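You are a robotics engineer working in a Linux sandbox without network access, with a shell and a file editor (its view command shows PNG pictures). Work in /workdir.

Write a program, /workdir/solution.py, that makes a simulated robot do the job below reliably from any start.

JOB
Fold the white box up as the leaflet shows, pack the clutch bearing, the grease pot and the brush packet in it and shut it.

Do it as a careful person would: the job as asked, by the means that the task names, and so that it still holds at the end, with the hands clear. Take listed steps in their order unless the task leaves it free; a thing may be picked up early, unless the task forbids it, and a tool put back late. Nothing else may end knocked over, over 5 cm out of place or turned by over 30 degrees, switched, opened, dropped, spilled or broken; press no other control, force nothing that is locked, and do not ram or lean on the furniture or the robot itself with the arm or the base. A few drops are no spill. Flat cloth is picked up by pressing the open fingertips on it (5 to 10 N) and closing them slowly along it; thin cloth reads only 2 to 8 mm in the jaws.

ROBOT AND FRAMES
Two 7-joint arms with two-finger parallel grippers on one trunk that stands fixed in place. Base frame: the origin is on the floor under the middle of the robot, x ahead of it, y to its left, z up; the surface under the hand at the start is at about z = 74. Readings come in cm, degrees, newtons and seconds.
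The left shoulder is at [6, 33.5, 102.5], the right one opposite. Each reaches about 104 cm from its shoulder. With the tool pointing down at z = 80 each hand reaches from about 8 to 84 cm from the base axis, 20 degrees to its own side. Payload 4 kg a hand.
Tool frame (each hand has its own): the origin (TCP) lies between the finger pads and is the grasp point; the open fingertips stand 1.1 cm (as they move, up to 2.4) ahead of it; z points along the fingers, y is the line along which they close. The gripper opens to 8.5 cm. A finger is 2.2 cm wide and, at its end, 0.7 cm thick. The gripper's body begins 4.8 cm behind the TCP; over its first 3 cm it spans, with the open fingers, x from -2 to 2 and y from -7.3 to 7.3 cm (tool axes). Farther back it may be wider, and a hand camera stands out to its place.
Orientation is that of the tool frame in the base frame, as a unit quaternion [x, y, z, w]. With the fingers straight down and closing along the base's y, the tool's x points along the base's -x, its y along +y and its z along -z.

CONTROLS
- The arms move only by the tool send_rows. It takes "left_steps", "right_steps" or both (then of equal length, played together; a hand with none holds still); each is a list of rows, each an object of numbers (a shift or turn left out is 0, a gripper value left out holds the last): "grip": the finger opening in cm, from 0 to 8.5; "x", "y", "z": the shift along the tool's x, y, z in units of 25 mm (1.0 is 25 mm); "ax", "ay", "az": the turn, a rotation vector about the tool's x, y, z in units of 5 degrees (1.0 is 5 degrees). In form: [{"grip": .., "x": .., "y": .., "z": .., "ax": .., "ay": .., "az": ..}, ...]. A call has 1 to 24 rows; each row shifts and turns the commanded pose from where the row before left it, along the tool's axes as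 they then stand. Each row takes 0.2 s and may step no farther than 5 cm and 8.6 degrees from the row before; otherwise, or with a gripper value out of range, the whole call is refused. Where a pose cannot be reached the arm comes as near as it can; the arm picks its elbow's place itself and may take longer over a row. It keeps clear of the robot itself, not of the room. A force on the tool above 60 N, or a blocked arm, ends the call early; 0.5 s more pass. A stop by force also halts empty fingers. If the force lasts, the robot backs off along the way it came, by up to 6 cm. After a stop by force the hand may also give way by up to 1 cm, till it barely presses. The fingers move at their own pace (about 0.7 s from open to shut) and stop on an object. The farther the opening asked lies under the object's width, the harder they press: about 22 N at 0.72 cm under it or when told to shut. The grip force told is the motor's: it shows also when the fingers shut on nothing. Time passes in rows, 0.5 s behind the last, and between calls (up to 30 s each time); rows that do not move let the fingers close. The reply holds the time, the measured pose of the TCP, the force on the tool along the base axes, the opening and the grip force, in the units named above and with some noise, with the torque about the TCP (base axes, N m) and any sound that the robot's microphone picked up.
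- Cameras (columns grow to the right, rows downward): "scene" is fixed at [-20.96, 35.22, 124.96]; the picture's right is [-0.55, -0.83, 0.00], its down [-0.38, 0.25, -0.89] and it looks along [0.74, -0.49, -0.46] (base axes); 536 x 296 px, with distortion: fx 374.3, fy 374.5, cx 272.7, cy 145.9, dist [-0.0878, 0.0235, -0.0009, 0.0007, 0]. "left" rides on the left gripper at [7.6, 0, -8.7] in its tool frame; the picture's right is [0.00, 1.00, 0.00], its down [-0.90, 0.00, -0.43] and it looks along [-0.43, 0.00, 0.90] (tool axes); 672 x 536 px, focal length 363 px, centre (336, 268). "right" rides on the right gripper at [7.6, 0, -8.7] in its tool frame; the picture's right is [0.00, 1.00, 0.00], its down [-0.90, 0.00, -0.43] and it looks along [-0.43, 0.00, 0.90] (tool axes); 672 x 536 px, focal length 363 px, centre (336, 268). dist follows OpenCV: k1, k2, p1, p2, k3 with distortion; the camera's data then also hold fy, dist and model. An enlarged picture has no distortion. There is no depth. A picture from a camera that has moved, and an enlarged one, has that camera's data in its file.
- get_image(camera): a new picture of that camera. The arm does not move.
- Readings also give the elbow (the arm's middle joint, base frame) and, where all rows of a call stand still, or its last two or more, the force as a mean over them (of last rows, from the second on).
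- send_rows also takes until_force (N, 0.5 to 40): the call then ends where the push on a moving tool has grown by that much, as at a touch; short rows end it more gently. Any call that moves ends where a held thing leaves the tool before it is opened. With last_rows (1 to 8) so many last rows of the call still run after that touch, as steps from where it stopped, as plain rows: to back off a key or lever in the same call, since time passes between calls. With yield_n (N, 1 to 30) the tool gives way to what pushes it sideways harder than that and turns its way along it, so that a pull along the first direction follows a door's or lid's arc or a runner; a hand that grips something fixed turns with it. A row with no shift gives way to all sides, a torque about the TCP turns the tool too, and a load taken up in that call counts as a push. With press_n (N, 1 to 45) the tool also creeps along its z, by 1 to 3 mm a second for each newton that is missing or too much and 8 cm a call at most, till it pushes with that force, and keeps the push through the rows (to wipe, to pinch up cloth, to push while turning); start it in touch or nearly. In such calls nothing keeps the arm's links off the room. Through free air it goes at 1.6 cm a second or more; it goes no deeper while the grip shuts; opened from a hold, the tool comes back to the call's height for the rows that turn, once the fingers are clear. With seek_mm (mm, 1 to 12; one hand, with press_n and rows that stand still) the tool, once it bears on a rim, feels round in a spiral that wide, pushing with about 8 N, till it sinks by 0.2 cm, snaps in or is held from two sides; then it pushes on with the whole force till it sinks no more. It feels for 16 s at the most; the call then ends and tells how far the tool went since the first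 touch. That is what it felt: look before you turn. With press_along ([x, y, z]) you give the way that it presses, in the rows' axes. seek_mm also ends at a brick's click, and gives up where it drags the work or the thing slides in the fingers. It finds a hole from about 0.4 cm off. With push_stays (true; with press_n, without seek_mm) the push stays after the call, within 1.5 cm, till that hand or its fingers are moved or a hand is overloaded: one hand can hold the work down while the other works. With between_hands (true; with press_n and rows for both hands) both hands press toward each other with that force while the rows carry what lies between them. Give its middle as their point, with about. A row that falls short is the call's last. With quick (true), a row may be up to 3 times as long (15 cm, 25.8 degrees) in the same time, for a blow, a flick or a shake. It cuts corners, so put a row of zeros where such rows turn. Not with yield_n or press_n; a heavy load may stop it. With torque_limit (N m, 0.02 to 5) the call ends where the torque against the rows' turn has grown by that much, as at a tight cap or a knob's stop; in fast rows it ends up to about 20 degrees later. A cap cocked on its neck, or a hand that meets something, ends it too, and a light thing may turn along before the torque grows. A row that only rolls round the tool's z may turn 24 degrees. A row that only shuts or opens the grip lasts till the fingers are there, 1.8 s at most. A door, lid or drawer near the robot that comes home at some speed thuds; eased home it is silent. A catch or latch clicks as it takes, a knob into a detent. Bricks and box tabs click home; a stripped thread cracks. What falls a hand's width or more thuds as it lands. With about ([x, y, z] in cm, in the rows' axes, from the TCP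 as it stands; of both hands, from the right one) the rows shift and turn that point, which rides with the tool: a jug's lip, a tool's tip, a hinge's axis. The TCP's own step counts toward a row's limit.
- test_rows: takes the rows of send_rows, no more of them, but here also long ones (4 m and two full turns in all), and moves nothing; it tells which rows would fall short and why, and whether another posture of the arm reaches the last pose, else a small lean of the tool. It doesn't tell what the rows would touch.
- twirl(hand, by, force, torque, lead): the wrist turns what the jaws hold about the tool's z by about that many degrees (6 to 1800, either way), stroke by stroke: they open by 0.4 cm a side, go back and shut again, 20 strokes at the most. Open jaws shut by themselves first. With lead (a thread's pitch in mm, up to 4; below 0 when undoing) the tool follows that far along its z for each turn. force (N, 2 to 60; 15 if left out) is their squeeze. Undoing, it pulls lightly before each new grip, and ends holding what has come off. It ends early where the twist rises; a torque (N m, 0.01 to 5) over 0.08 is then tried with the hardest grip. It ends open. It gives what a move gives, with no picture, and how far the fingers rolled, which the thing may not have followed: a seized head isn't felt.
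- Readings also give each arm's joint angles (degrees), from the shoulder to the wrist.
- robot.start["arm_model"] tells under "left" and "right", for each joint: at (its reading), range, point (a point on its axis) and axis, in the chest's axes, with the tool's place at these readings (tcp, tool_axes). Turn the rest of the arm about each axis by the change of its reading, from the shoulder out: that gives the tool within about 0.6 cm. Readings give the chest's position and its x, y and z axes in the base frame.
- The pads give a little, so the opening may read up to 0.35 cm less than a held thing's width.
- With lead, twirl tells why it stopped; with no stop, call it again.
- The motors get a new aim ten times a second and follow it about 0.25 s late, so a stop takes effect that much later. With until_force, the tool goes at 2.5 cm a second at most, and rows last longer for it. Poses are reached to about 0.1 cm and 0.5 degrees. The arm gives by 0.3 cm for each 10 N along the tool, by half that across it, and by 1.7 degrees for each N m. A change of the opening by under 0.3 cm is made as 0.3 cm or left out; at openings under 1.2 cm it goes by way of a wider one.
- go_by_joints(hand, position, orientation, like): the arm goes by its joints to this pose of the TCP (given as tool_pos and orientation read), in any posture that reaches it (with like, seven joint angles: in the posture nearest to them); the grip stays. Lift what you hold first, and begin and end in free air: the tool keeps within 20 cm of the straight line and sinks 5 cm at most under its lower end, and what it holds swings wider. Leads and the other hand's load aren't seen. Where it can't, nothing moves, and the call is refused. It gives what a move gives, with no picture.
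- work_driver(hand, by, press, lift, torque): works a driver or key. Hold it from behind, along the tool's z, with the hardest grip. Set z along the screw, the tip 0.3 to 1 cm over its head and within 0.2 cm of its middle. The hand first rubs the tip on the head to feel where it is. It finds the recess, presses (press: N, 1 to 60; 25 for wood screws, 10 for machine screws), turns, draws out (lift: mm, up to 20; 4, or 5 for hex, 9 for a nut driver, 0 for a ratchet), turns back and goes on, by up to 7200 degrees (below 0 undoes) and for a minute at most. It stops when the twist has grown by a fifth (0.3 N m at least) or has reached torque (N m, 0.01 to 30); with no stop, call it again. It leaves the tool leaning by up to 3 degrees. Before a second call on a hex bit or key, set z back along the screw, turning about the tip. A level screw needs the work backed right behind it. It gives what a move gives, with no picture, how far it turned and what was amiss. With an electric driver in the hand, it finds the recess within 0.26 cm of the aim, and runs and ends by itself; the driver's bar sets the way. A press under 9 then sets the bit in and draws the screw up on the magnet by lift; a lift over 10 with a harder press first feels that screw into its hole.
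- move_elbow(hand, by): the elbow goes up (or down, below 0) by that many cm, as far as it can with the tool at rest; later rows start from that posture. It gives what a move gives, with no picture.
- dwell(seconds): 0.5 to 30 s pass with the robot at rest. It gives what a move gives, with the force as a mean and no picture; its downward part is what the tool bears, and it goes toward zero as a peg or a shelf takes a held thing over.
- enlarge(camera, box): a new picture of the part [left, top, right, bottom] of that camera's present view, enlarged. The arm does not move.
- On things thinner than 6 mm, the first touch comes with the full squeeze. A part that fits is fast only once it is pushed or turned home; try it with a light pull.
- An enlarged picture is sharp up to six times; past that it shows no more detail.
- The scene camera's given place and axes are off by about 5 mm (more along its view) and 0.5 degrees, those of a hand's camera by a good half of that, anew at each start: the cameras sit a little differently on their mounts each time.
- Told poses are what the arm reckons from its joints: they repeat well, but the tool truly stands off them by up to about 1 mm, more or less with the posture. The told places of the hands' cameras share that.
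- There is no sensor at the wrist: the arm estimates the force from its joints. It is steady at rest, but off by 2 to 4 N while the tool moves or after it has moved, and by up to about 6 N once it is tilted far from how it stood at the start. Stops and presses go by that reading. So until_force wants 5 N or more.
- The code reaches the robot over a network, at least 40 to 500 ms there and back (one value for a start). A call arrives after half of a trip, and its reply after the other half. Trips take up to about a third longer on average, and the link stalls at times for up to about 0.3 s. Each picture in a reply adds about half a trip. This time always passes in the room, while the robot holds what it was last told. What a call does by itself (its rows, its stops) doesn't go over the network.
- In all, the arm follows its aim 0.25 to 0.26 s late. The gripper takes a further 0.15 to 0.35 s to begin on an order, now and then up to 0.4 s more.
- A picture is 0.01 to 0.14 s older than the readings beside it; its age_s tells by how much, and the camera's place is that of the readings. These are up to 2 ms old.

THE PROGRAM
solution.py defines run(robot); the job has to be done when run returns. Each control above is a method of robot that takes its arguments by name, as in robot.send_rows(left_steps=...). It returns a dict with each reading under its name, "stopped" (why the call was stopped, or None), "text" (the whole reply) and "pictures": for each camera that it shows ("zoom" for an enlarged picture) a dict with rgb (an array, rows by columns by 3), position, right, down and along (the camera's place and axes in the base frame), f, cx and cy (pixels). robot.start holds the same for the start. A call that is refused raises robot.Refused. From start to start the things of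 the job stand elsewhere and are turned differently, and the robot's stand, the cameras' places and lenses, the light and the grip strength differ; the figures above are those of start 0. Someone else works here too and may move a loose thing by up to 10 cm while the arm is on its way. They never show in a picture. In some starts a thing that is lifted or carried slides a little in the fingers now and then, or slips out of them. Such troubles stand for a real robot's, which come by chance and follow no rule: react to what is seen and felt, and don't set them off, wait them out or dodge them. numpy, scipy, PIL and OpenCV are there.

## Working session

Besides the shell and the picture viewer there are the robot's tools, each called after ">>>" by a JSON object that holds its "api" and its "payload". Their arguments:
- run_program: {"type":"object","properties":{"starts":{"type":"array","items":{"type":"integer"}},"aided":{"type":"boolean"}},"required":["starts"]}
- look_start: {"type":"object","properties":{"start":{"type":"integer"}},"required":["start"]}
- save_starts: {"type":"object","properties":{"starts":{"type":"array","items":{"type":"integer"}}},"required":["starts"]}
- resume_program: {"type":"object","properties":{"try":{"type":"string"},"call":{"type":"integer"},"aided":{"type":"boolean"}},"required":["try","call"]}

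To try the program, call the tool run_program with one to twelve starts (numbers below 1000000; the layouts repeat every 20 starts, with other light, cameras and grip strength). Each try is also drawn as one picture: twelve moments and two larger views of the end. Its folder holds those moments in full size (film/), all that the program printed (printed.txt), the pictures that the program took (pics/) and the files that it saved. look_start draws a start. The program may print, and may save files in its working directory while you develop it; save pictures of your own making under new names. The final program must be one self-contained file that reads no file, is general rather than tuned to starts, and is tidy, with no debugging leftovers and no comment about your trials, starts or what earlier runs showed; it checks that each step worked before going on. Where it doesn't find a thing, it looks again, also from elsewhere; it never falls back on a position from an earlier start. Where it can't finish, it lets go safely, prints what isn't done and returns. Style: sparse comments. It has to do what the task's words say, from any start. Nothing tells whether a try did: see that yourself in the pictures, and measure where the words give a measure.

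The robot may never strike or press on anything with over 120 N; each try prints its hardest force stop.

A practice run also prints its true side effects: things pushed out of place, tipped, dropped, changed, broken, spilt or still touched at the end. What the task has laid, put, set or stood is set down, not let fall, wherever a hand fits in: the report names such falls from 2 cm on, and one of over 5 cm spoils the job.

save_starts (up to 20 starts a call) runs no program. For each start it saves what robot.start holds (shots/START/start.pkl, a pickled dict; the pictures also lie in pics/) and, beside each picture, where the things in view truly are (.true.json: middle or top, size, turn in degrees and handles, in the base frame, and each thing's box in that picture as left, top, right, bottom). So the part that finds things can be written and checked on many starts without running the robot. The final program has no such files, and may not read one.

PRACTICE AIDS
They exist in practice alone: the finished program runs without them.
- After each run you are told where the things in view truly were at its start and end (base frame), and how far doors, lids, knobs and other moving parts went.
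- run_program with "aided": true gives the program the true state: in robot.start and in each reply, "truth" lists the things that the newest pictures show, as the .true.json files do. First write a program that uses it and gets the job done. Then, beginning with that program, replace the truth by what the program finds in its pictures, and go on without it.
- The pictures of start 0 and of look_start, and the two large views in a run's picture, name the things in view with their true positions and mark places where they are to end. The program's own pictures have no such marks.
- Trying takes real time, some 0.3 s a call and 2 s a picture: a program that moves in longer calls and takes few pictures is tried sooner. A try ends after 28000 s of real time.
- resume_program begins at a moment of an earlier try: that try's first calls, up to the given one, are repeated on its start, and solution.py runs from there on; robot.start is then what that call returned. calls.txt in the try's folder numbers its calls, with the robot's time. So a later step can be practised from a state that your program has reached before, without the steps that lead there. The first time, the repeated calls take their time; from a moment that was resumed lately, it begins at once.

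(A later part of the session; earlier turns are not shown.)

>>> {"api": "run_program", "payload": {"starts": [2000,2101,2202,2303,2404,2505,2606,2707,2808,2909], "aided": false}}

```text
start 2000: the program ran to its end; ended at 616 s after 303 calls; force stops 0; side effects: none; picture: runs/064_start2000/film.png
truly, at the start (base frame, cm): white box middle [38.1, -9.7, 74.1], turned -71.0 degrees; clutch bearing middle [32.6, 7.3, 74.9], turned -85.0 degrees; white box inside top [38.3, -9.7, 74.3], turned -71.0 degrees; grease pot middle [38.8, 14.3, 74.9], turned 98.0 degrees; brush packet middle [48.2, 14.6, 74.9], turned 7.0 degrees; white box left lid wing middle [54.4, 5.2, 74.1], turned to 0.0 degrees (shut 90.0, open 0.0); white box left back ear middle [44.6, 2.8, 74.1], turned to 0.0 degrees (shut 90.0, open 0.0); white box right side middle [41.3, -19.0, 74.1], turned to 0.0 degrees (shut 90.0, open 0.0); white box right back ear middle [50.9, -15.6, 74.1], turned to 0.0 degrees (shut 90.0, open 0.0); red t-shirt middle [59.1, 42.9, 79.3], its own corners (two of the hem, then the upper outer ends) [[68.6, 40.2, 74.2], [63.7, 42.0, 74.1], [68.9, 51.1, 75.3], [66.9, 47.7, 74.4]], the middle of its top edge [56.6, 42.7, 83.3], 11% lying open; white box back wall middle [47.8, -6.4, 74.1], turned to -0.0 degrees (shut 90.0, open 0.0); white box lid middle [57.0, -3.2, 74.1], turned to 0.0 degrees (shut 90.0, open 0.0); white box lid flap middle [65.8, -0.1, 74.1], turned to 0.0 degrees (shut 90.0, open 0.0); white box right front ear middle [31.4, -22.4, 74.1], turned to -0.0 degrees (shut 90.0, open 0.0); white box front wall middle [28.4, -13.1, 74.1], turned to -0.0 degrees (shut 90.0, open 0.0); white box left side middle [34.9, -0.5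, 74.1], turned to 0.0 degrees (shut 90.0, open 0.0)
truly, at the end (base frame, cm): white box left lid wing middle [39.9, 9.1, 76.6], turned to 87.2 degrees (shut 90.0, open 0.0); white box right lid wing middle [40.1, -5.4, 76.6], turned to 87.2 degrees (shut 90.0, open 0.0); white box left side middle [39.7, 9.5, 76.3], turned to 89.1 degrees (shut 90.0, open 0.0); white box right side middle [39.9, -5.8, 76.3], turned to 89.2 degrees (shut 90.0, open 0.0); white box lid middle [40.3, 1.8, 78.2], turned to 90.6 degrees (shut 90.0, open 0.0); white box wall top middle [31.9, 1.7, 78.4], turned to 81.7 degrees (shut 90.0, open 0.0); white box back wall middle [47.9, 2.0, 76.3], turned to 90.6 degrees (shut 90.0, open 0.0); white box lid flap middle [32.9, 1.7, 76.4], turned to 98.2 degrees (shut 90.0, open 0.0); white box inner wall middle [32.3, 1.7, 76.4], turned to 97.2 degrees (shut 90.0, open 0.0); white box front wall middle [31.6, 1.7, 76.3], turned to 89.4 degrees (shut 90.0, open 0.0); red t-shirt middle [59.1, 42.9, 79.3], its own corners (two of the hem, then the upper outer ends) [[68.6, 40.2, 74.2], [63.7, 42.0, 74.1], [68.9, 51.1, 75.3], [66.9, 47.7, 74.4]], the middle of its top edge [56.6, 42.7, 83.3], 11% lying open; box leaflet middle [59.9, -46.5, 87.3], turned -86.0 degrees
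truly, parts that move: white box left lid wing turns from 90 (shut) to 0 (open) degrees: 0 at the start, 0 to 100.1 on the way, 87.2 at the end; white box left back ear turns from 90 (shut) to 0 (open) degrees: 0 at the start, -59.7 to 145.6 on the way, 90 at the end; white box right side turns from 90 (shut) to 0 (open) degrees: 0 at the start, 0 to 154 on the way, 89.2 at the end; white box right back ear turns from 90 (shut) to 0 (open) degrees: 0 at the start, -57.5 to 146.3 on the way, 90 at the end; white box back wall turns from 90 (shut) to 0 (open) degrees: -0 at the start, -0.2 to 90.6 on the way, 90.6 at the end; white box lid turns from 90 (shut) to 0 (open) degrees: 0 at the start, -37.3 to 90.6 on the way, 90.6 at the end; white box lid flap turns from 90 (shut) to 0 (open) degrees: 0 at the start, 0 to 168.8 on the way, 98.2 at the end; white box right front ear turns from 90 (shut) to 0 (open) degrees: -0 at the start, -57.6 to 147 on the way, 89.5 at the end
The box is folded, packed and shut.

start 2101: the program ran to its end; ended at 700 s after 352 calls; force stops 0; side effects: none; picture: runs/064_start2101/film.png
truly, at the start (base frame, cm): white box middle [43.5, -15.4, 74.1], turned -86.0 degrees; clutch bearing middle [37.6, 4.8, 74.9], turned -81.0 degrees; white box inside top [43.7, -15.4, 74.3], turned -86.0 degrees; grease pot middle [46.2, 7.5, 74.9], turned 108.0 degrees; brush packet middle [55.8, 3.2, 74.9], turned 14.0 degrees; white box right back ear middle [54.4, -24.4, 74.1], turned to 0.0 degrees (shut 90.0, open 0.0); white box right side middle [44.3, -25.2, 74.1], turned to 0.0 degrees (shut 90.0, open 0.0); box leaflet middle [70.0, -51.3, 87.3], turned -91.0 degrees; white box right lid wing middle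 [64.4, -22.7, 74.1], turned to 0.0 degrees (shut 90.0, open 0.0); white box back wall middle [53.8, -14.7, 74.1], turned to -0.0 degrees (shut 90.0, open 0.0); white box right front ear middle [33.8, -26.0, 74.1], turned to -0.0 degrees (shut 90.0, open 0.0); white box lid middle [63.5, -13.9, 74.1], turned to 0.0 degrees (shut 90.0, open 0.0); red t-shirt middle [64.1, 38.0, 79.3], its own corners (two of the hem, then the upper outer ends) [[73.5, 35.2, 74.2], [68.7, 37.1, 74.1], [73.9, 46.1, 75.3], [71.9, 42.7, 74.4]], the middle of its top edge [61.6, 37.7, 83.3], 11% lying open; white box front wall middle [33.3, -16.2, 74.1], turned to -0.0 degrees (shut 90.0, open 0.0); white box left back ear middle [53.0, -4.9, 74.1], turned to 0.0 degrees (shut 90.0, open 0.0); white box wall top middle [30.8, -16.4, 74.1], turned to 0.0 degrees (shut 90.0, open 0.0)
truly, at the end (base frame, cm): white box inside top [39.7, 1.3, 74.3], turned -90.0 degrees; white box left lid wing middle [39.8, 8.6, 76.7], turned to 87.2 degrees (shut 90.0, open 0.0); white box left side middle [39.6, 9.0, 76.3], turned to 89.1 degrees (shut 90.0, open 0.0); white box right lid wing middle [39.7, -6.0, 76.7], turned to 87.2 degrees (shut 90.0, open 0.0); white box right side middle [39.5, -6.4, 76.3], turned to 89.1 degrees (shut 90.0, open 0.0); white box lid middle [40.0, 1.3, 78.3], turned to 90.1 degrees (shut 90.0, open 0.0); white box back wall middle [47.7, 1.3, 76.3], turned to 90.6 degrees (shut 90.0, open 0.0); white box wall top middle [31.7, 1.4, 78.4], turned to 81.6 degrees (shut 90.0, open 0.0); white box lid flap middle [32.6, 1.4, 76.5], turned to 99.7 degrees (shut 90.0, open 0.0); white box inner wall middle [32.1, 1.4, 76.4], turned to 97.3 degrees (shut 90.0, open 0.0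); white box front wall middle [31.3, 1.4, 76.3], turned to 89.4 degrees (shut 90.0, open 0.0); red t-shirt middle [64.1, 38.0, 79.3], its own corners (two of the hem, then the upper outer ends) [[73.5, 35.2, 74.2], [68.7, 37.1, 74.1], [73.9, 46.1, 75.3], [71.9, 42.7, 74.4]], the middle of its top edge [61.6, 37.7, 83.3], 11% lying open
truly, parts that move: white box right back ear turns from 90 (shut) to 0 (open) degrees: 0 at the start, -57.4 to 148.3 on the way, 90 at the end; white box right side turns from 90 (shut) to 0 (open) degrees: 0 at the start, 0 to 154 on the way, 89.1 at the end; white box right lid wing turns from 90 (shut) to 0 (open) degrees: 0 at the start, 0 to 107.6 on the way, 87.2 at the end; white box back wall turns from 90 (shut) to 0 (open) degrees: -0 at the start, -0.1 to 90.6 on the way, 90.6 at the end; white box right front ear turns from 90 (shut) to 0 (open) degrees: -0 at the start, -57.4 to 147.1 on the way, 89.5 at the end; white box lid turns from 90 (shut) to 0 (open) degrees: 0 at the start, -20.4 to 90.1 on the way, 90.1 at the end; white box front wall turns from 90 (shut) to 0 (open) degrees: -0 at the start, -0 to 90.6 on the way, 89.4 at the end; white box left back ear turns from 90 (shut) to 0 (open) degrees: 0 at the start, -55.4 to 147.2 on the way, 90 at the end
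Trying to find the blank and make room round it: stopped in row 10 (left hand): the held thing left the tool.
Trying to shut the lid: the lid did not stay flush with its wings inside.
The box is folded, packed and shut.

start 2202: the program ran to its end; ended at 617 s after 300 calls; force stops 0; side effects: none; picture: runs/064_start2202/film.png
truly, at the start (base frame, cm): white box middle [50.9, 1.6, 74.1], turned -102.0 degrees; clutch bearing middle [42.1, 23.8, 74.9], turned -65.0 degrees; white box inside top [51.0, 1.6, 74.3], turned -102.0 degrees; grease pot middle [51.0, 19.9, 74.9], turned 121.0 degrees; brush packet middle [61.9, 19.5, 74.9], turned -6.0 degrees; white box right side middle [48.8, -7.9, 74.1], turned to 0.0 degrees (shut 90.0, open 0.0); white box right front ear middle [38.5, -5.6, 74.1], turned to -0.0 degrees (shut 90.0, open 0.0); white box front wall middle [40.8, 3.9, 74.1], turned to -0.0 degrees (shut 90.0, open 0.0); white box wall top middle [38.5, 4.4, 74.1], turned to 0.0 degrees (shut 90.0, open 0.0); white box right back ear middle [58.7, -10.1, 74.1], turned to 0.0 degrees (shut 90.0, open 0.0); white box inner wall middle [36.1, 4.9, 74.1], turned to 0.0 degrees (shut 90.0, open 0.0); white box back wall middle [60.9, -0.6, 74.1], turned to -0.0 degrees (shut 90.0, open 0.0); white box left side middle [53.0, 11.2, 74.1], turned to 0.0 degrees (shut 90.0, open 0.0); white box left front ear middle [42.8, 13.4, 74.1], turned to -0.0 degrees (shut 90.0, open 0.0); white box left back ear middle [62.9, 8.9, 74.1], turned to 0.0 degrees (shut 90.0, open 0.0); white box right lid wing middle [68.8, -11.3, 74.1], turned to 0.0 degrees (shut 90.0, open 0.0)
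truly, at the end (base frame, cm): white box inside top [39.6, 11.5, 74.3], turned -90.0 degrees; white box right lid wing middle [39.7, 4.2, 76.6], turned to 87.3 degrees (shut 90.0, open 0.0); white box left lid wing middle [39.6, 18.8, 76.6], turned to 87.3 degrees (shut 90.0, open 0.0); white box right side middle [39.5, 3.8, 76.3], turned to 89.4 degrees (shut 90.0, open 0.0); white box left side middle [39.4, 19.2, 76.3], turned to 89.6 degrees (shut 90.0, open 0.0); white box lid middle [39.9, 11.5, 78.2], turned to 90.9 degrees (shut 90.0, open 0.0); white box wall top middle [31.6, 11.4, 78.4], turned to 82.0 degrees (shut 90.0, open 0.0); white box back wall middle [47.6, 11.5, 76.3], turned to 90.6 degrees (shut 90.0, open 0.0); white box lid flap middle [32.6, 11.4, 76.3], turned to 98.3 degrees (shut 90.0, open 0.0); white box inner wall middle [32.0, 11.4, 76.4], turned to 96.9 degrees (shut 90.0, open 0.0); white box front wall middle [31.3, 11.4, 76.3], turned to 89.4 degrees (shut 90.0, open 0.0); red t-shirt middle [69.1, 53.0, 79.3], its own corners (two of the hem, then the upper outer ends) [[78.5, 50.2, 74.2], [73.7, 52.1, 74.1], [78.9, 61.1, 75.3], [76.9, 57.7, 74.4]], the middle of its top edge [66.6, 52.7, 83.3], 11% lying open
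truly, parts that move: white box right side turns from 90 (shut) to 0 (open) degrees: 0 at the start, 0 to 153.8 on the way, 89.4 at the end; white box right front ear turns from 90 (shut) to 0 (open) degrees: -0 at the start, -56.8 to 144.8 on the way, 89.5 at the end; white box front wall turns from 90 (shut) to 0 (open) degrees: -0 at the start, -0 to 90.2 on the way, 89.4 at the end; white box wall top turns from 90 (shut) to 0 (open) degrees: 0 at the start, 0 to 98.2 on the way, 82 at the end; white box right back ear turns from 90 (shut) to 0 (open) degrees: 0 at the start, -56.8 to 148 on the way, 90 at the end; white box inner wall turns from 90 (shut) to 0 (open) degrees: 0 at the start, 0 to 109.4 on the way, 96.9 at the end; white box back wall turns from 90 (shut) to 0 (open) degrees: -0 at the start, -0.2 to 90.6 on the way, 90.6 at the end; white box left side turns from 90 (shut) to 0 (open) degrees: 0 at the start, 0 to 152.9 on the way, 89.6 at the end
The box is folded, packed and shut.

start 2303: the program ran to its end; ended at 747 s after 309 calls; force stops 0; side effects: none; picture: runs/064_start2303/film.png
truly, at the start (base frame, cm): white box middle [39.8, -20.9, 74.1], turned -78.0 degrees; clutch bearing middle [32.6, 4.5, 74.9], turned -89.0 degrees; white box inside top [40.0, -20.8, 74.3], turned -78.0 degrees; grease pot middle [43.4, 2.1, 74.9], turned 73.0 degrees; brush packet middle [50.6, 1.4, 74.9], turned -25.0 degrees; white box right back ear middle [51.9, -28.2, 74.1], turned to 0.0 degrees (shut 90.0, open 0.0); white box right side middle [41.9, -30.4, 74.1], turned to 0.0 degrees (shut 90.0, open 0.0); box leaflet middle [64.6, -55.6, 87.3], turned -91.0 degrees; white box right lid wing middle [61.6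, -25.1, 74.1], turned to 0.0 degrees (shut 90.0, open 0.0); white box right front ear middle [31.7, -32.6, 74.1], turned to -0.0 degrees (shut 90.0, open 0.0); white box back wall middle [49.9, -18.7, 74.1], turned to -0.0 degrees (shut 90.0, open 0.0); white box lid middle [59.4, -16.6, 74.1], turned to 0.0 degrees (shut 90.0, open 0.0); white box left back ear middle [47.7, -9.2, 74.1], turned to 0.0 degrees (shut 90.0, open 0.0); white box front wall middle [29.8, -23.1, 74.1], turned to -0.0 degrees (shut 90.0, open 0.0); white box left lid wing middle [57.8, -7.9, 74.1], turned to 0.0 degrees (shut 90.0, open 0.0); white box wall top middle [27.4, -23.6, 74.1], turned to 0.0 degrees (shut 90.0, open 0.0)
truly, at the end (base frame, cm): white box inside top [40.1, 0.0, 74.3], turned -89.0 degrees; white box left lid wing middle [40.0, 7.3, 76.5], turned to 87.3 degrees (shut 90.0, open 0.0); white box right lid wing middle [40.3, -7.2, 76.5], turned to 87.4 degrees (shut 90.0, open 0.0); white box left side middle [39.7, 7.7, 76.3], turned to 89.5 degrees (shut 90.0, open 0.0); white box right side middle [40.1, -7.6, 76.3], turned to 89.8 degrees (shut 90.0, open 0.0); white box lid middle [40.4, 0.0, 78.1], turned to 91.0 degrees (shut 90.0, open 0.0); white box wall top middle [32.0, -0.1, 78.4], turned to 81.6 degrees (shut 90.0, open 0.0); white box back wall middle [48.0, 0.2, 76.3], turned to 90.6 degrees (shut 90.0, open 0.0); white box lid flap middle [33.0, -0.1, 76.3], turned to 97.9 degrees (shut 90.0, open 0.0); white box inner wall middle [32.4, -0.1, 76.4], turned to 97.3 degrees (shut 90.0, open 0.0); white box front wall middle [31.7, -0.1, 76.3], turned to 89.4 degrees (shut 90.0, open 0.0); red t-shirt middle [59.1, 32.9, 79.3], its own corners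 (two of the hem, then the upper outer ends) [[68.6, 30.2, 74.2], [63.7, 32.0, 74.1], [68.9, 41.1, 75.3], [66.9, 37.7, 74.4]], the middle of its top edge [56.6, 32.7, 83.3], 11% lying open
truly, parts that move: white box right back ear turns from 90 (shut) to 0 (open) degrees: 0 at the start, -65.3 to 149.4 on the way, 90 at the end; white box right side turns from 90 (shut) to 0 (open) degrees: 0 at the start, 0 to 156.4 on the way, 89.8 at the end; white box right lid wing turns from 90 (shut) to 0 (open) degrees: 0 at the start, 0 to 97.5 on the way, 87.4 at the end; white box right front ear turns from 90 (shut) to 0 (open) degrees: -0 at the start, -65.4 to 142.9 on the way, 89.5 at the end; white box back wall turns from 90 (shut) to 0 (open) degrees: -0 at the start, -0.3 to 90.6 on the way, 90.6 at the end; white box lid turns from 90 (shut) to 0 (open) degrees: 0 at the start, -46.6 to 91 on the way, 91 at the end; white box left back ear turns from 90 (shut) to 0 (open) degrees: 0 at the start, -64 to 145.3 on the way, 90 at the end; white box front wall turns from 90 (shut) to 0 (open) degrees: -0 at the start, -0 to 90.6 on the way, 89.4 at the end
Trying to find the blank and make room round it: stopped in row 3 (left hand): the held thing left the tool.
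The box is folded, packed and shut.

start 2404: the program ran to its end; ended at 613 s after 293 calls; force stops 0; side effects: none; picture: runs/064_start2404/film.png
truly, at the start (base frame, cm): white box middle [43.9, -13.9, 74.1], turned -93.0 degrees; clutch bearing middle [38.2, 7.2, 74.9], turned -96.0 degrees; white box inside top [44.1, -14.0, 74.3], turned -93.0 degrees; grease pot middle [45.5, 6.5, 74.9], turned 104.0 degrees; brush packet middle [53.5, 9.7, 74.9], turned -26.0 degrees; white box right back ear middle [53.5, -24.3, 74.1], turned to 0.0 degrees (shut 90.0, open 0.0); white box right side middle [43.3, -23.7, 74.1], turned to 0.0 degrees (shut 90.0, open 0.0); white box back wall middle [54.2, -14.6, 74.1], turned to -0.0 degrees (shut 90.0, open 0.0); white box right lid wing middle [63.7, -23.9, 74.1], turned to 0.0 degrees (shut 90.0, open 0.0); white box right front ear middle [32.9, -23.1, 74.1], turned to -0.0 degrees (shut 90.0, open 0.0); white box lid middle [63.9, -15.1, 74.1], turned to 0.0 degrees (shut 90.0, open 0.0); white box front wall middle [33.6, -13.3, 74.1], turned to -0.0 degrees (shut 90.0, open 0.0); white box left back ear middle [54.7, -4.8, 74.1], turned to 0.0 degrees (shut 90.0, open 0.0); white box left side middle [44.5, -4.2, 74.1], turned to 0.0 degrees (shut 90.0, open 0.0); white box wall top middle [31.2, -13.2, 74.1], turned to 0.0 degrees (shut 90.0, open 0.0); white box left lid wing middle [64.7, -6.4, 74.1], turned to 0.0 degrees (shut 90.0, open 0.0)
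truly, at the end (base frame, cm): white box inside top [39.7, -0.1, 74.3], turned -88.0 degrees; white box left lid wing middle [39.5, 7.2, 76.6], turned to 87.2 degrees (shut 90.0, open 0.0); white box right lid wing middle [40.0, -7.4, 76.6], turned to 87.4 degrees (shut 90.0, open 0.0); white box left side middle [39.3, 7.6, 76.3], turned to 89.1 degrees (shut 90.0, open 0.0); white box right side middle [39.9, -7.8, 76.3], turned to 89.7 degrees (shut 90.0, open 0.0); white box lid middle [40.0, -0.1, 78.2], turned to 90.4 degrees (shut 90.0, open 0.0); white box back wall middle [47.7, 0.2, 76.3], turned to 90.6 degrees (shut 90.0, open 0.0); white box wall top middle [31.7, -0.4, 78.4], turned to 83.2 degrees (shut 90.0, open 0.0); white box lid flap middle [32.7, -0.4, 76.5], turned to 98.5 degrees (shut 90.0, open 0.0); white box inner wall middle [32.1, -0.4, 76.4], turned to 95.8 degrees (shut 90.0, open 0.0); white box front wall middle [31.4, -0.4, 76.3], turned to 89.3 degrees (shut 90.0, open 0.0); red t-shirt middle [64.1, 37.9, 79.3], its own corners (two of the hem, then the upper outer ends) [[73.6, 35.2, 74.2], [68.7, 37.0, 74.1], [73.9, 46.1, 75.3], [71.9, 42.7, 74.4]], the middle of its top edge [61.6, 37.7, 83.3], 11% lying open
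truly, parts that move: white box right back ear turns from 90 (shut) to 0 (open) degrees: 0 at the start, -62 to 149.1 on the way, 90 at the end; white box right side turns from 90 (shut) to 0 (open) degrees: 0 at the start, 0 to 155.4 on the way, 89.7 at the end; white box back wall turns from 90 (shut) to 0 (open) degrees: -0 at the start, -0.4 to 90.6 on the way, 90.6 at the end; white box right lid wing turns from 90 (shut) to 0 (open) degrees: 0 at the start, 0 to 98.8 on the way, 87.4 at the end; white box right front ear turns from 90 (shut) to 0 (open) degrees: -0 at the start, -62.1 to 146.7 on the way, 89.5 at the end; white box lid turns from 90 (shut) to 0 (open) degrees: 0 at the start, -1.7 to 90.4 on the way, 90.4 at the end; white box front wall turns from 90 (shut) to 0 (open) degrees: -0 at the start, -0 to 90.6 on the way, 89.3 at the end; white box left back ear turns from 90 (shut) to 0 (open) degrees: 0 at the start, -58.1 to 148.4 on the way, 90 at the end
The box is folded, packed and shut.

start 2505: the program ran to its end; ended at 618 s after 304 calls; force stops 0; side effects: none; picture: runs/064_start2505/film.png
truly, at the start (base frame, cm): white box middle [50.3, -0.1, 74.1], turned -69.0 degrees; clutch bearing middle [42.5, 24.4, 74.9], turned -94.0 degrees; white box inside top [50.5, -0.1, 74.3], turned -69.0 degrees; grease pot middle [52.2, 21.6, 74.9], turned 123.0 degrees; brush packet middle [62.1, 22.9, 74.9], turned 20.0 degrees; white box right front ear middle [44.0, -12.9, 74.1], turned to -0.0 degrees (shut 90.0, open 0.0); white box front wall middle [40.7, -3.8, 74.1], turned to -0.0 degrees (shut 90.0, open 0.0); white box wall top middle [38.4, -4.6, 74.1], turned to 0.0 degrees (shut 90.0, open 0.0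); white box right side middle [53.8, -9.3, 74.1], turned to 0.0 degrees (shut 90.0, open 0.0); white box inner wall middle [36.2, -5.5, 74.1], turned to 0.0 degrees (shut 90.0, open 0.0); white box left front ear middle [37.1, 5.3, 74.1], turned to -0.0 degrees (shut 90.0, open 0.0); white box right back ear middle [63.3, -5.6, 74.1], turned to 0.0 degrees (shut 90.0, open 0.0); white box left side middle [46.9, 9.0, 74.1], turned to 0.0 degrees (shut 90.0, open 0.0); white box back wall middle [59.9, 3.5, 74.1], turned to -0.0 degrees (shut 90.0, open 0.0); white box left back ear middle [56.4, 12.6, 74.1], turned to 0.0 degrees (shut 90.0, open 0.0); white box right lid wing middle [72.4, -1.2, 74.1], turned to 0.0 degrees (shut 90.0, open 0.0)
truly, at the end (base frame, cm): white box middle [39.7, 9.1, 74.1], turned -90.0 degrees; white box inside top [39.9, 9.1, 74.3], turned -90.0 degrees; white box right lid wing middle [39.8, 1.9, 76.6], turned to 87.3 degrees (shut 90.0, open 0.0); white box right side middle [39.6, 1.5, 76.3], turned to 89.7 degrees (shut 90.0, open 0.0); white box left lid wing middle [39.9, 16.4, 76.6], turned to 87.2 degrees (shut 90.0, open 0.0); white box left side middle [39.7, 16.8, 76.3], turned to 89.1 degrees (shut 90.0, open 0.0); white box lid middle [40.1, 9.1, 78.2], turned to 90.4 degrees (shut 90.0, open 0.0); white box back wall middle [47.8, 9.1, 76.3], turned to 90.6 degrees (shut 90.0, open 0.0); white box wall top middle [31.8, 9.2, 78.4], turned to 81.6 degrees (shut 90.0, open 0.0); white box lid flap middle [32.8, 9.2, 76.5], turned to 100.0 degrees (shut 90.0, open 0.0); white box inner wall middle [32.2, 9.2, 76.4], turned to 97.3 degrees (shut 90.0, open 0.0); white box front wall middle [31.5, 9.2, 76.3], turned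 to 89.4 degrees (shut 90.0, open 0.0); red t-shirt middle [69.1, 53.0, 79.3], its own corners (two of the hem, then the upper outer ends) [[78.5, 50.2, 74.2], [73.7, 52.1, 74.1], [78.9, 61.1, 75.3], [76.9, 57.7, 74.4]], the middle of its top edge [66.6, 52.7, 83.3], 11% lying open
truly, parts that move: white box right front ear turns from 90 (shut) to 0 (open) degrees: -0 at the start, -61.5 to 148.3 on the way, 89.5 at the end; white box front wall turns from 90 (shut) to 0 (open) degrees: -0 at the start, -0 to 90.4 on the way, 89.4 at the end; white box wall top turns from 90 (shut) to 0 (open) degrees: 0 at the start, 0 to 98 on the way, 81.6 at the end; white box right side turns from 90 (shut) to 0 (open) degrees: 0 at the start, 0 to 155.2 on the way, 89.7 at the end; white box inner wall turns from 90 (shut) to 0 (open) degrees: 0 at the start, 0 to 109.3 on the way, 97.3 at the end; white box left front ear turns from 90 (shut) to 0 (open) degrees: -0 at the start, -62.4 to 147.3 on the way, 89.5 at the end; white box right back ear turns from 90 (shut) to 0 (open) degrees: 0 at the start, -61.5 to 148.5 on the way, 90 at the end; white box left side turns from 90 (shut) to 0 (open) degrees: 0 at the start, 0 to 155.5 on the way, 89.1 at the end
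The box is folded, packed and shut.

start 2606: the program ran to its end; ended at 631 s after 293 calls; force stops 0; side effects: none; picture: runs/064_start2606/film.png
truly, at the start (base frame, cm): white box middle [47.5, -25.3, 74.1], turned -83.0 degrees; clutch bearing middle [37.9, -0.4, 74.9], turned -84.0 degrees; white box inside top [47.6, -25.3, 74.3], turned -83.0 degrees; grease pot middle [47.3, -2.1, 74.9], turned 101.0 degrees; brush packet middle [56.1, 2.4, 74.9], turned -34.0 degrees; white box right side middle [48.7, -35.0, 74.1], turned to 0.0 degrees (shut 90.0, open 0.0); white box front wall middle [37.3, -26.6, 74.1], turned to -0.0 degrees (shut 90.0, open 0.0); white box back wall middle [57.7, -24.0, 74.1], turned to -0.0 degrees (shut 90.0, open 0.0); white box wall top middle [34.9, -26.9, 74.1], turned to 0.0 degrees (shut 90.0, open 0.0); white box right front ear middle [38.3, -36.3, 74.1], turned to -0.0 degrees (shut 90.0, open 0.0); white box left side middle [46.2, -15.6, 74.1], turned to 0.0 degrees (shut 90.0, open 0.0); white box right back ear middle [58.8, -33.6, 74.1], turned to 0.0 degrees (shut 90.0, open 0.0); white box inner wall middle [32.5, -27.2, 74.1], turned to 0.0 degrees (shut 90.0, open 0.0); white box left front ear middle [35.9, -16.9, 74.1], turned to -0.0 degrees (shut 90.0, open 0.0); white box left back ear middle [56.4, -14.3, 74.1], turned to 0.0 degrees (shut 90.0, open 0.0); white box lid middle [67.3, -22.7, 74.1], turned to 0.0 degrees (shut 90.0, open 0.0)
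truly, at the end (base frame, cm): white box inside top [39.4, 2.0, 74.3], turned -89.0 degrees; white box left lid wing middle [39.4, 9.2, 76.6], turned to 87.3 degrees (shut 90.0, open 0.0); white box left side middle [39.2, 9.6, 76.3], turned to 89.4 degrees (shut 90.0, open 0.0); white box right lid wing middle [39.5, -5.3, 76.6], turned to 87.2 degrees (shut 90.0, open 0.0); white box right side middle [39.3, -5.7, 76.3], turned to 89.1 degrees (shut 90.0, open 0.0); white box lid middle [39.7, 2.0, 78.2], turned to 90.4 degrees (shut 90.0, open 0.0); white box back wall middle [47.4, 2.0, 76.3], turned to 90.6 degrees (shut 90.0, open 0.0); white box wall top middle [31.4, 1.9, 78.4], turned to 81.4 degrees (shut 90.0, open 0.0); white box lid flap middle [32.4, 1.9, 76.5], turned to 100.1 degrees (shut 90.0, open 0.0); white box inner wall middle [31.8, 1.9, 76.4], turned to 97.5 degrees (shut 90.0, open 0.0); white box front wall middle [31.1, 1.9, 76.3], turned to 89.4 degrees (shut 90.0, open 0.0); red t-shirt middle [64.1, 33.0, 79.3], its own corners (two of the hem, then the upper outer ends) [[73.5, 30.2, 74.2], [68.7, 32.1, 74.1], [73.9, 41.1, 75.3], [71.9, 37.7, 74.4]], the middle of its top edge [61.6, 32.7, 83.3], 11% lying open
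truly, parts that move: white box right side turns from 90 (shut) to 0 (open) degrees: 0 at the start, 0 to 153.3 on the way, 89.1 at the end; white box front wall turns from 90 (shut) to 0 (open) degrees: -0 at the start, -0 to 90.6 on the way, 89.4 at the end; white box back wall turns from 90 (shut) to 0 (open) degrees: -0 at the start, -0.3 to 90.6 on the way, 90.6 at the end; white box wall top turns from 90 (shut) to 0 (open) degrees: 0 at the start, 0 to 97.8 on the way, 81.4 at the end; white box right front ear turns from 90 (shut) to 0 (open) degrees: -0 at the start, -55 to 147.4 on the way, 89.5 at the end; white box left side turns from 90 (shut) to 0 (open) degrees: 0 at the start, 0 to 155 on the way, 89.4 at the end; white box right back ear turns from 90 (shut) to 0 (open) degrees: 0 at the start, -55 to 146.1 on the way, 90 at the end; white box inner wall turns from 90 (shut) to 0 (open) degrees: 0 at the start, 0 to 109 on the way, 97.5 at the end
The box is folded, packed and shut.

start 2707: the program ran to its end; ended at 591 s after 292 calls; force stops 0; side effects: none; picture: runs/064_start2707/film.png
truly, at the start (base frame, cm): white box middle [47.4, -0.3, 74.1], turned -91.0 degrees; clutch bearing middle [38.8, 20.5, 74.9], turned -108.0 degrees; white box inside top [47.6, -0.3, 74.3], turned -91.0 degrees; grease pot middle [46.3, 19.8, 74.9], turned 86.0 degrees; brush packet middle [54.8, 24.9, 74.9], turned -33.0 degrees; white box right back ear middle [57.4, -10.2, 74.1], turned to 0.0 degrees (shut 90.0, open 0.0); white box right side middle [47.2, -10.0, 74.1], turned to 0.0 degrees (shut 90.0, open 0.0); white box back wall middle [57.7, -0.5, 74.1], turned to -0.0 degrees (shut 90.0, open 0.0); white box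 right lid wing middle [67.5, -9.5, 74.1], turned to 0.0 degrees (shut 90.0, open 0.0); white box right front ear middle [36.7, -9.8, 74.1], turned to -0.0 degrees (shut 90.0, open 0.0); box leaflet middle [64.4, -38.0, 87.3], turned -91.0 degrees; white box lid middle [67.4, -0.7, 74.1], turned to 0.0 degrees (shut 90.0, open 0.0); white box front wall middle [37.1, 0.0, 74.1], turned to -0.0 degrees (shut 90.0, open 0.0); white box wall top middle [34.7, 0.0, 74.1], turned to 0.0 degrees (shut 90.0, open 0.0); white box left back ear middle [57.8, 9.2, 74.1], turned to 0.0 degrees (shut 90.0, open 0.0); white box left side middle [47.6, 9.5, 74.1], turned to 0.0 degrees (shut 90.0, open 0.0)
truly, at the end (base frame, cm): white box right lid wing middle [40.1, 3.3, 76.6], turned to 87.3 degrees (shut 90.0, open 0.0); white box left lid wing middle [39.4, 17.9, 76.6], turned to 87.2 degrees (shut 90.0, open 0.0); white box right side middle [39.9, 2.9, 76.3], turned to 89.3 degrees (shut 90.0, open 0.0); white box left side middle [39.2, 18.3, 76.3], turned to 89.1 degrees (shut 90.0, open 0.0); white box lid middle [40.0, 10.6, 78.2], turned to 90.6 degrees (shut 90.0, open 0.0); white box wall top middle [31.7, 10.2, 78.4], turned to 81.5 degrees (shut 90.0, open 0.0); white box back wall middle [47.7, 10.9, 76.3], turned to 90.6 degrees (shut 90.0, open 0.0); white box lid flap middle [32.6, 10.3, 76.4], turned to 96.5 degrees (shut 90.0, open 0.0); white box inner wall middle [32.1, 10.3, 76.4], turned to 97.4 degrees (shut 90.0, open 0.0); white box front wall middle [31.4, 10.2, 76.3], turned to 89.4 degrees (shut 90.0, open 0.0); red t-shirt middle [64.1, 53.0, 79.3], its own corners (two of the hem, then the upper outer ends) [[73.5, 50.2, 74.2], [68.7, 52.1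, 74.1], [73.9, 61.1, 75.3], [71.9, 57.7, 74.4]], the middle of its top edge [61.6, 52.7, 83.3], 11% lying open; box leaflet middle [64.4, -38.0, 87.3], turned -91.0 degrees
truly, parts that move: white box right back ear turns from 90 (shut) to 0 (open) degrees: 0 at the start, -55.7 to 147.9 on the way, 90 at the end; white box right side turns from 90 (shut) to 0 (open) degrees: 0 at the start, 0 to 153.5 on the way, 89.3 at the end; white box back wall turns from 90 (shut) to 0 (open) degrees: -0 at the start, -0.2 to 90.6 on the way, 90.6 at the end; white box right lid wing turns from 90 (shut) to 0 (open) degrees: 0 at the start, 0 to 94.8 on the way, 87.3 at the end; white box right front ear turns from 90 (shut) to 0 (open) degrees: -0 at the start, -55.8 to 146.8 on the way, 89.5 at the end; white box lid turns from 90 (shut) to 0 (open) degrees: 0 at the start, -12.5 to 90.6 on the way, 90.6 at the end; white box front wall turns from 90 (shut) to 0 (open) degrees: -0 at the start, -0 to 90.1 on the way, 89.4 at the end; white box wall top turns from 90 (shut) to 0 (open) degrees: 0 at the start, 0 to 98 on the way, 81.5 at the end
The box is folded, packed and shut.

start 2808: the program ran to its end; ended at 721 s after 324 calls; force stops 0; side effects: none; picture: runs/064_start2808/film.png
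truly, at the start (base frame, cm): white box middle [42.1, -10.0, 74.1], turned -59.0 degrees; clutch bearing middle [33.3, 11.1, 74.9], turned -103.0 degrees; white box inside top [42.3, -9.9, 74.3], turned -59.0 degrees; grease pot middle [41.3, 14.5, 74.9], turned 82.0 degrees; brush packet middle [48.2, 13.5, 74.9], turned 6.0 degrees; red t-shirt middle [59.1, 42.9, 79.3], its own corners (two of the hem, then the upper outer ends) [[68.6, 40.2, 74.2], [63.7, 42.0, 74.1], [68.9, 51.1, 75.3], [66.9, 47.7, 74.4]], the middle of its top edge [56.6, 42.7, 83.3], 11% lying open; white box right side middle [47.1, -18.4, 74.1], turned to 0.0 degrees (shut 90.0, open 0.0); white box right front ear middle [38.1, -23.7, 74.1], turned to -0.0 degrees (shut 90.0, open 0.0); white box front wall middle [33.3, -15.2, 74.1], turned to -0.0 degrees (shut 90.0, open 0.0); white box wall top middle [31.2, -16.5, 74.1], turned to 0.0 degrees (shut 90.0, open 0.0); white box inner wall middle [29.2, -17.7, 74.1], turned to 0.0 degrees (shut 90.0, open 0.0); white box right back ear middle [55.9, -13.1, 74.1], turned to 0.0 degrees (shut 90.0, open 0.0); white box back wall middle [51.0, -4.7, 74.1], turned to -0.0 degrees (shut 90.0, open 0.0); white box left side middle [37.1, -1.6, 74.1], turned to 0.0 degrees (shut 90.0, open 0.0); white box left front ear middle [28.2, -7.0, 74.1], turned to -0.0 degrees (shut 90.0, open 0.0); white box left lid wing middle [55.1, 8.0, 74.1], turned to 0.0 degrees (shut 90.0, open 0.0)
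truly, at the end (base frame, cm): white box right lid wing middle [39.0, -5.7, 76.7], turned to 87.3 degrees (shut 90.0, open 0.0); white box right side middle [38.8, -6.1, 76.3], turned to 89.7 degrees (shut 90.0, open 0.0); white box left lid wing middle [39.2, 8.8, 76.7], turned to 87.3 degrees (shut 90.0, open 0.0); white box left side middle [39.0, 9.2, 76.3], turned to 89.5 degrees (shut 90.0, open 0.0); white box lid middle [39.4, 1.5, 78.3], turned to 90.1 degrees (shut 90.0, open 0.0); white box back wall middle [47.1, 1.4, 76.3], turned to 90.6 degrees (shut 90.0, open 0.0); white box wall top middle [31.1, 1.7, 78.4], turned to 81.6 degrees (shut 90.0, open 0.0); white box lid flap middle [32.1, 1.6, 76.5], turned to 100.1 degrees (shut 90.0, open 0.0); white box inner wall middle [31.5, 1.6, 76.4], turned to 97.3 degrees (shut 90.0, open 0.0); white box front wall middle [30.8, 1.7, 76.3], turned to 89.4 degrees (shut 90.0, open 0.0); red t-shirt middle [59.1, 42.9, 79.3], its own corners (two of the hem, then the upper outer ends) [[68.6, 40.2, 74.2], [63.7, 42.0, 74.1], [68.9, 51.1, 75.3], [66.9, 47.7, 74.4]], the middle of its top edge [56.6, 42.7, 83.3], 11% lying open; box leaflet middle [63.6, -46.8, 87.3], turned -85.0 degrees
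truly, parts that move: white box right side turns from 90 (shut) to 0 (open) degrees: 0 at the start, 0 to 153.9 on the way, 89.7 at the end; white box right front ear turns from 90 (shut) to 0 (open) degrees: -0 at the start, -57 to 146.4 on the way, 89.5 at the end; white box front wall turns from 90 (shut) to 0 (open) degrees: -0 at the start, -0 to 90.6 on the way, 89.4 at the end; white box wall top turns from 90 (shut) to 0 (open) degrees: 0 at the start, -0.1 to 98.3 on the way, 81.6 at the end; white box inner wall turns from 90 (shut) to 0 (open) degrees: 0 at the start, 0 to 108.7 on the way, 97.3 at the end; white box right back ear turns from 90 (shut) to 0 (open) degrees: 0 at the start, -57 to 147.2 on the way, 90 at the end; white box back wall turns from 90 (shut) to 0 (open) degrees: -0 at the start, -0.2 to 90.6 on the way, 90.6 at the end; white box left side turns from 90 (shut) to 0 (open) degrees: 0 at the start, 0 to 154.5 on the way, 89.5 at the end
Trying to raise the front wall: the front wall did not come up.
The box is folded, packed and shut.

start 2909: the program ran to its end; ended at 697 s after 312 calls; force stops 0; side effects: none; picture: runs/064_start2909/film.png
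truly, at the start (base frame, cm): white box middle [44.1, -13.1, 74.1], turned -102.0 degrees; clutch bearing middle [37.6, 9.2, 74.9], turned -110.0 degrees; white box inside top [44.3, -13.1, 74.3], turned -102.0 degrees; grease pot middle [45.7, 2.5, 74.9], turned 78.0 degrees; brush packet middle [54.4, 2.5, 74.9], turned -6.0 degrees; white box right back ear middle [52.1, -24.7, 74.1], turned to 0.0 degrees (shut 90.0, open 0.0); white box right side middle [42.1, -22.6, 74.1], turned to 0.0 degrees (shut 90.0, open 0.0); white box back wall middle [54.2, -15.2, 74.1], turned to -0.0 degrees (shut 90.0, open 0.0); white box right lid wing middle [62.2, -25.9, 74.1], turned to 0.0 degrees (shut 90.0, open 0.0); white box lid middle [63.7, -17.2, 74.1], turned to 0.0 degrees (shut 90.0, open 0.0); white box right front ear middle [31.9, -20.5, 74.1], turned to -0.0 degrees (shut 90.0, open 0.0); white box front wall middle [34.1, -11.0, 74.1], turned to -0.0 degrees (shut 90.0, open 0.0); white box left front ear middle [35.9, -1.4, 74.1], turned to -0.0 degrees (shut 90.0, open 0.0); white box left back ear middle [56.1, -5.6, 74.1], turned to 0.0 degrees (shut 90.0, open 0.0); white box left side middle [46.1, -3.5, 74.1], turned to 0.0 degrees (shut 90.0, open 0.0); white box wall top middle [31.7, -10.5, 74.1], turned to 0.0 degrees (shut 90.0, open 0.0)
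truly, at the end (base frame, cm): white box inside top [39.4, 1.3, 74.3], turned -90.0 degrees; white box left lid wing middle [39.4, 8.6, 76.6], turned to 87.2 degrees (shut 90.0, open 0.0); white box left side middle [39.2, 9.0, 76.3], turned to 89.1 degrees (shut 90.0, open 0.0); white box right lid wing middle [39.4, -6.0, 76.6], turned to 87.2 degrees (shut 90.0, open 0.0); white box right side middle [39.2, -6.4, 76.3], turned to 89.1 degrees (shut 90.0, open 0.0); white box lid middle [39.7, 1.3, 78.2], turned to 90.4 degrees (shut 90.0, open 0.0); white box back wall middle [47.4, 1.3, 76.3], turned to 90.6 degrees (shut 90.0, open 0.0); white box wall top middle [31.4, 1.3, 78.4], turned to 81.7 degrees (shut 90.0, open 0.0); white box lid flap middle [32.3, 1.3, 76.4], turned to 99.7 degrees (shut 90.0, open 0.0); white box inner wall middle [31.7, 1.3, 76.4], turned to 97.2 degrees (shut 90.0, open 0.0); white box front wall middle [31.0, 1.3, 76.3], turned to 89.4 degrees (shut 90.0, open 0.0); red t-shirt middle [64.1, 38.0, 79.3], its own corners (two of the hem, then the upper outer ends) [[73.5, 35.2, 74.2], [68.7, 37.1, 74.1], [73.9, 46.1, 75.3], [71.9, 42.7, 74.4]], the middle of its top edge [61.6, 37.7, 83.3], 11% lying open
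truly, parts that move: white box right back ear turns from 90 (shut) to 0 (open) degrees: 0 at the start, -59.5 to 146 on the way, 90 at the end; white box right side turns from 90 (shut) to 0 (open) degrees: 0 at the start, 0 to 154.6 on the way, 89.1 at the end; white box back wall turns from 90 (shut) to 0 (open) degrees: -0 at the start, -0.2 to 90.6 on the way, 90.6 at the end; white box right lid wing turns from 90 (shut) to 0 (open) degrees: 0 at the start, 0 to 98.1 on the way, 87.2 at the end; white box lid turns from 90 (shut) to 0 (open) degrees: 0 at the start, -1.1 to 90.4 on the way, 90.4 at the end; white box right front ear turns from 90 (shut) to 0 (open) degrees: -0 at the start, -59.5 to 145.7 on the way, 89.5 at the end; white box front wall turns from 90 (shut) to 0 (open) degrees: -0 at the start, -0 to 90.6 on the way, 89.4 at the end; white box left front ear turns from 90 (shut) to 0 (open) degrees: -0 at the start, -63.7 to 145.1 on the way, 89.5 at the end
Trying to stand a side up: the fingertip rode over the edge.
The box is folded, packed and shut.
```

```bash
cd /workdir && ls runs/064_start2101 && ls runs/064_start2101/pics | grep png | tail -20 && tail -60 runs/064_start2101/calls.txt | cut -c1-160
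```

```text
calls.txt
film
film.png
pics
printed.txt
solution.py
228_right.png
240_right.png
249_right.png
261_right.png
270_left.png
274_left.png
280_left.png
286_left.png
289_left.png
296_left.png
302_left.png
305_left.png
312_left.png
318_left.png
355_left.png
356_right.png
361_left.png
362_right.png
399_left.png
400_right.png
293 582.8 s send_rows
294 583.8 s send_rows
295 584.6 s send_rows
296 585.4 s send_rows
297 586.4 s send_rows
298 587.4 s send_rows
299 588.5 s send_rows
300 590.3 s send_rows
301 592.3 s send_rows
302 593.3 s send_rows
303 594.1 s send_rows
304 594.9 s send_rows
305 596.1 s send_rows
306 608.7 s dwell
307 611.1 s send_rows
308 612.4 s send_rows
309 615.2 s send_rows
310 615.3 s get_image
311 615.5 s get_image
312 620.3 s send_rows
313 621.1 s send_rows
314 621.9 s send_rows
315 622.0 s get_image
316 622.2 s get_image
317 628.5 s send_rows
318 630.1 s send_rows
319 631.4 s send_rows
320 633.6 s send_rows
321 635.0 s send_rows
322 637.8 s send_rows
323 642.4 s dwell
324 644.0 s send_rows
325 645.6 s send_rows
326 647.4 s send_rows
327 649.3 s send_rows
328 654.7 s send_rows
329 656.5 s send_rows
330 659.1 s send_rows
331 660.4 s send_rows
332 663.4 s send_rows
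333 665.7 s send_rows
334 668.1 s send_rows
335 668.9 s send_rows
336 669.7 s send_rows
337 670.5 s send_rows
338 671.5 s send_rows
339 672.5 s send_rows
340 673.5 s send_rows
341 675.1 s send_rows
342 677.1 s send_rows
343 678.0 s send_rows
344 678.9 s send_rows
345 679.6 s send_rows
346 680.8 s send_rows
347 693.4 s dwell
348 695.8 s send_rows
349 697.2 s send_rows
350 700.1 s send_rows
351 700.2 s get_image
352 700.3 s get_image
```

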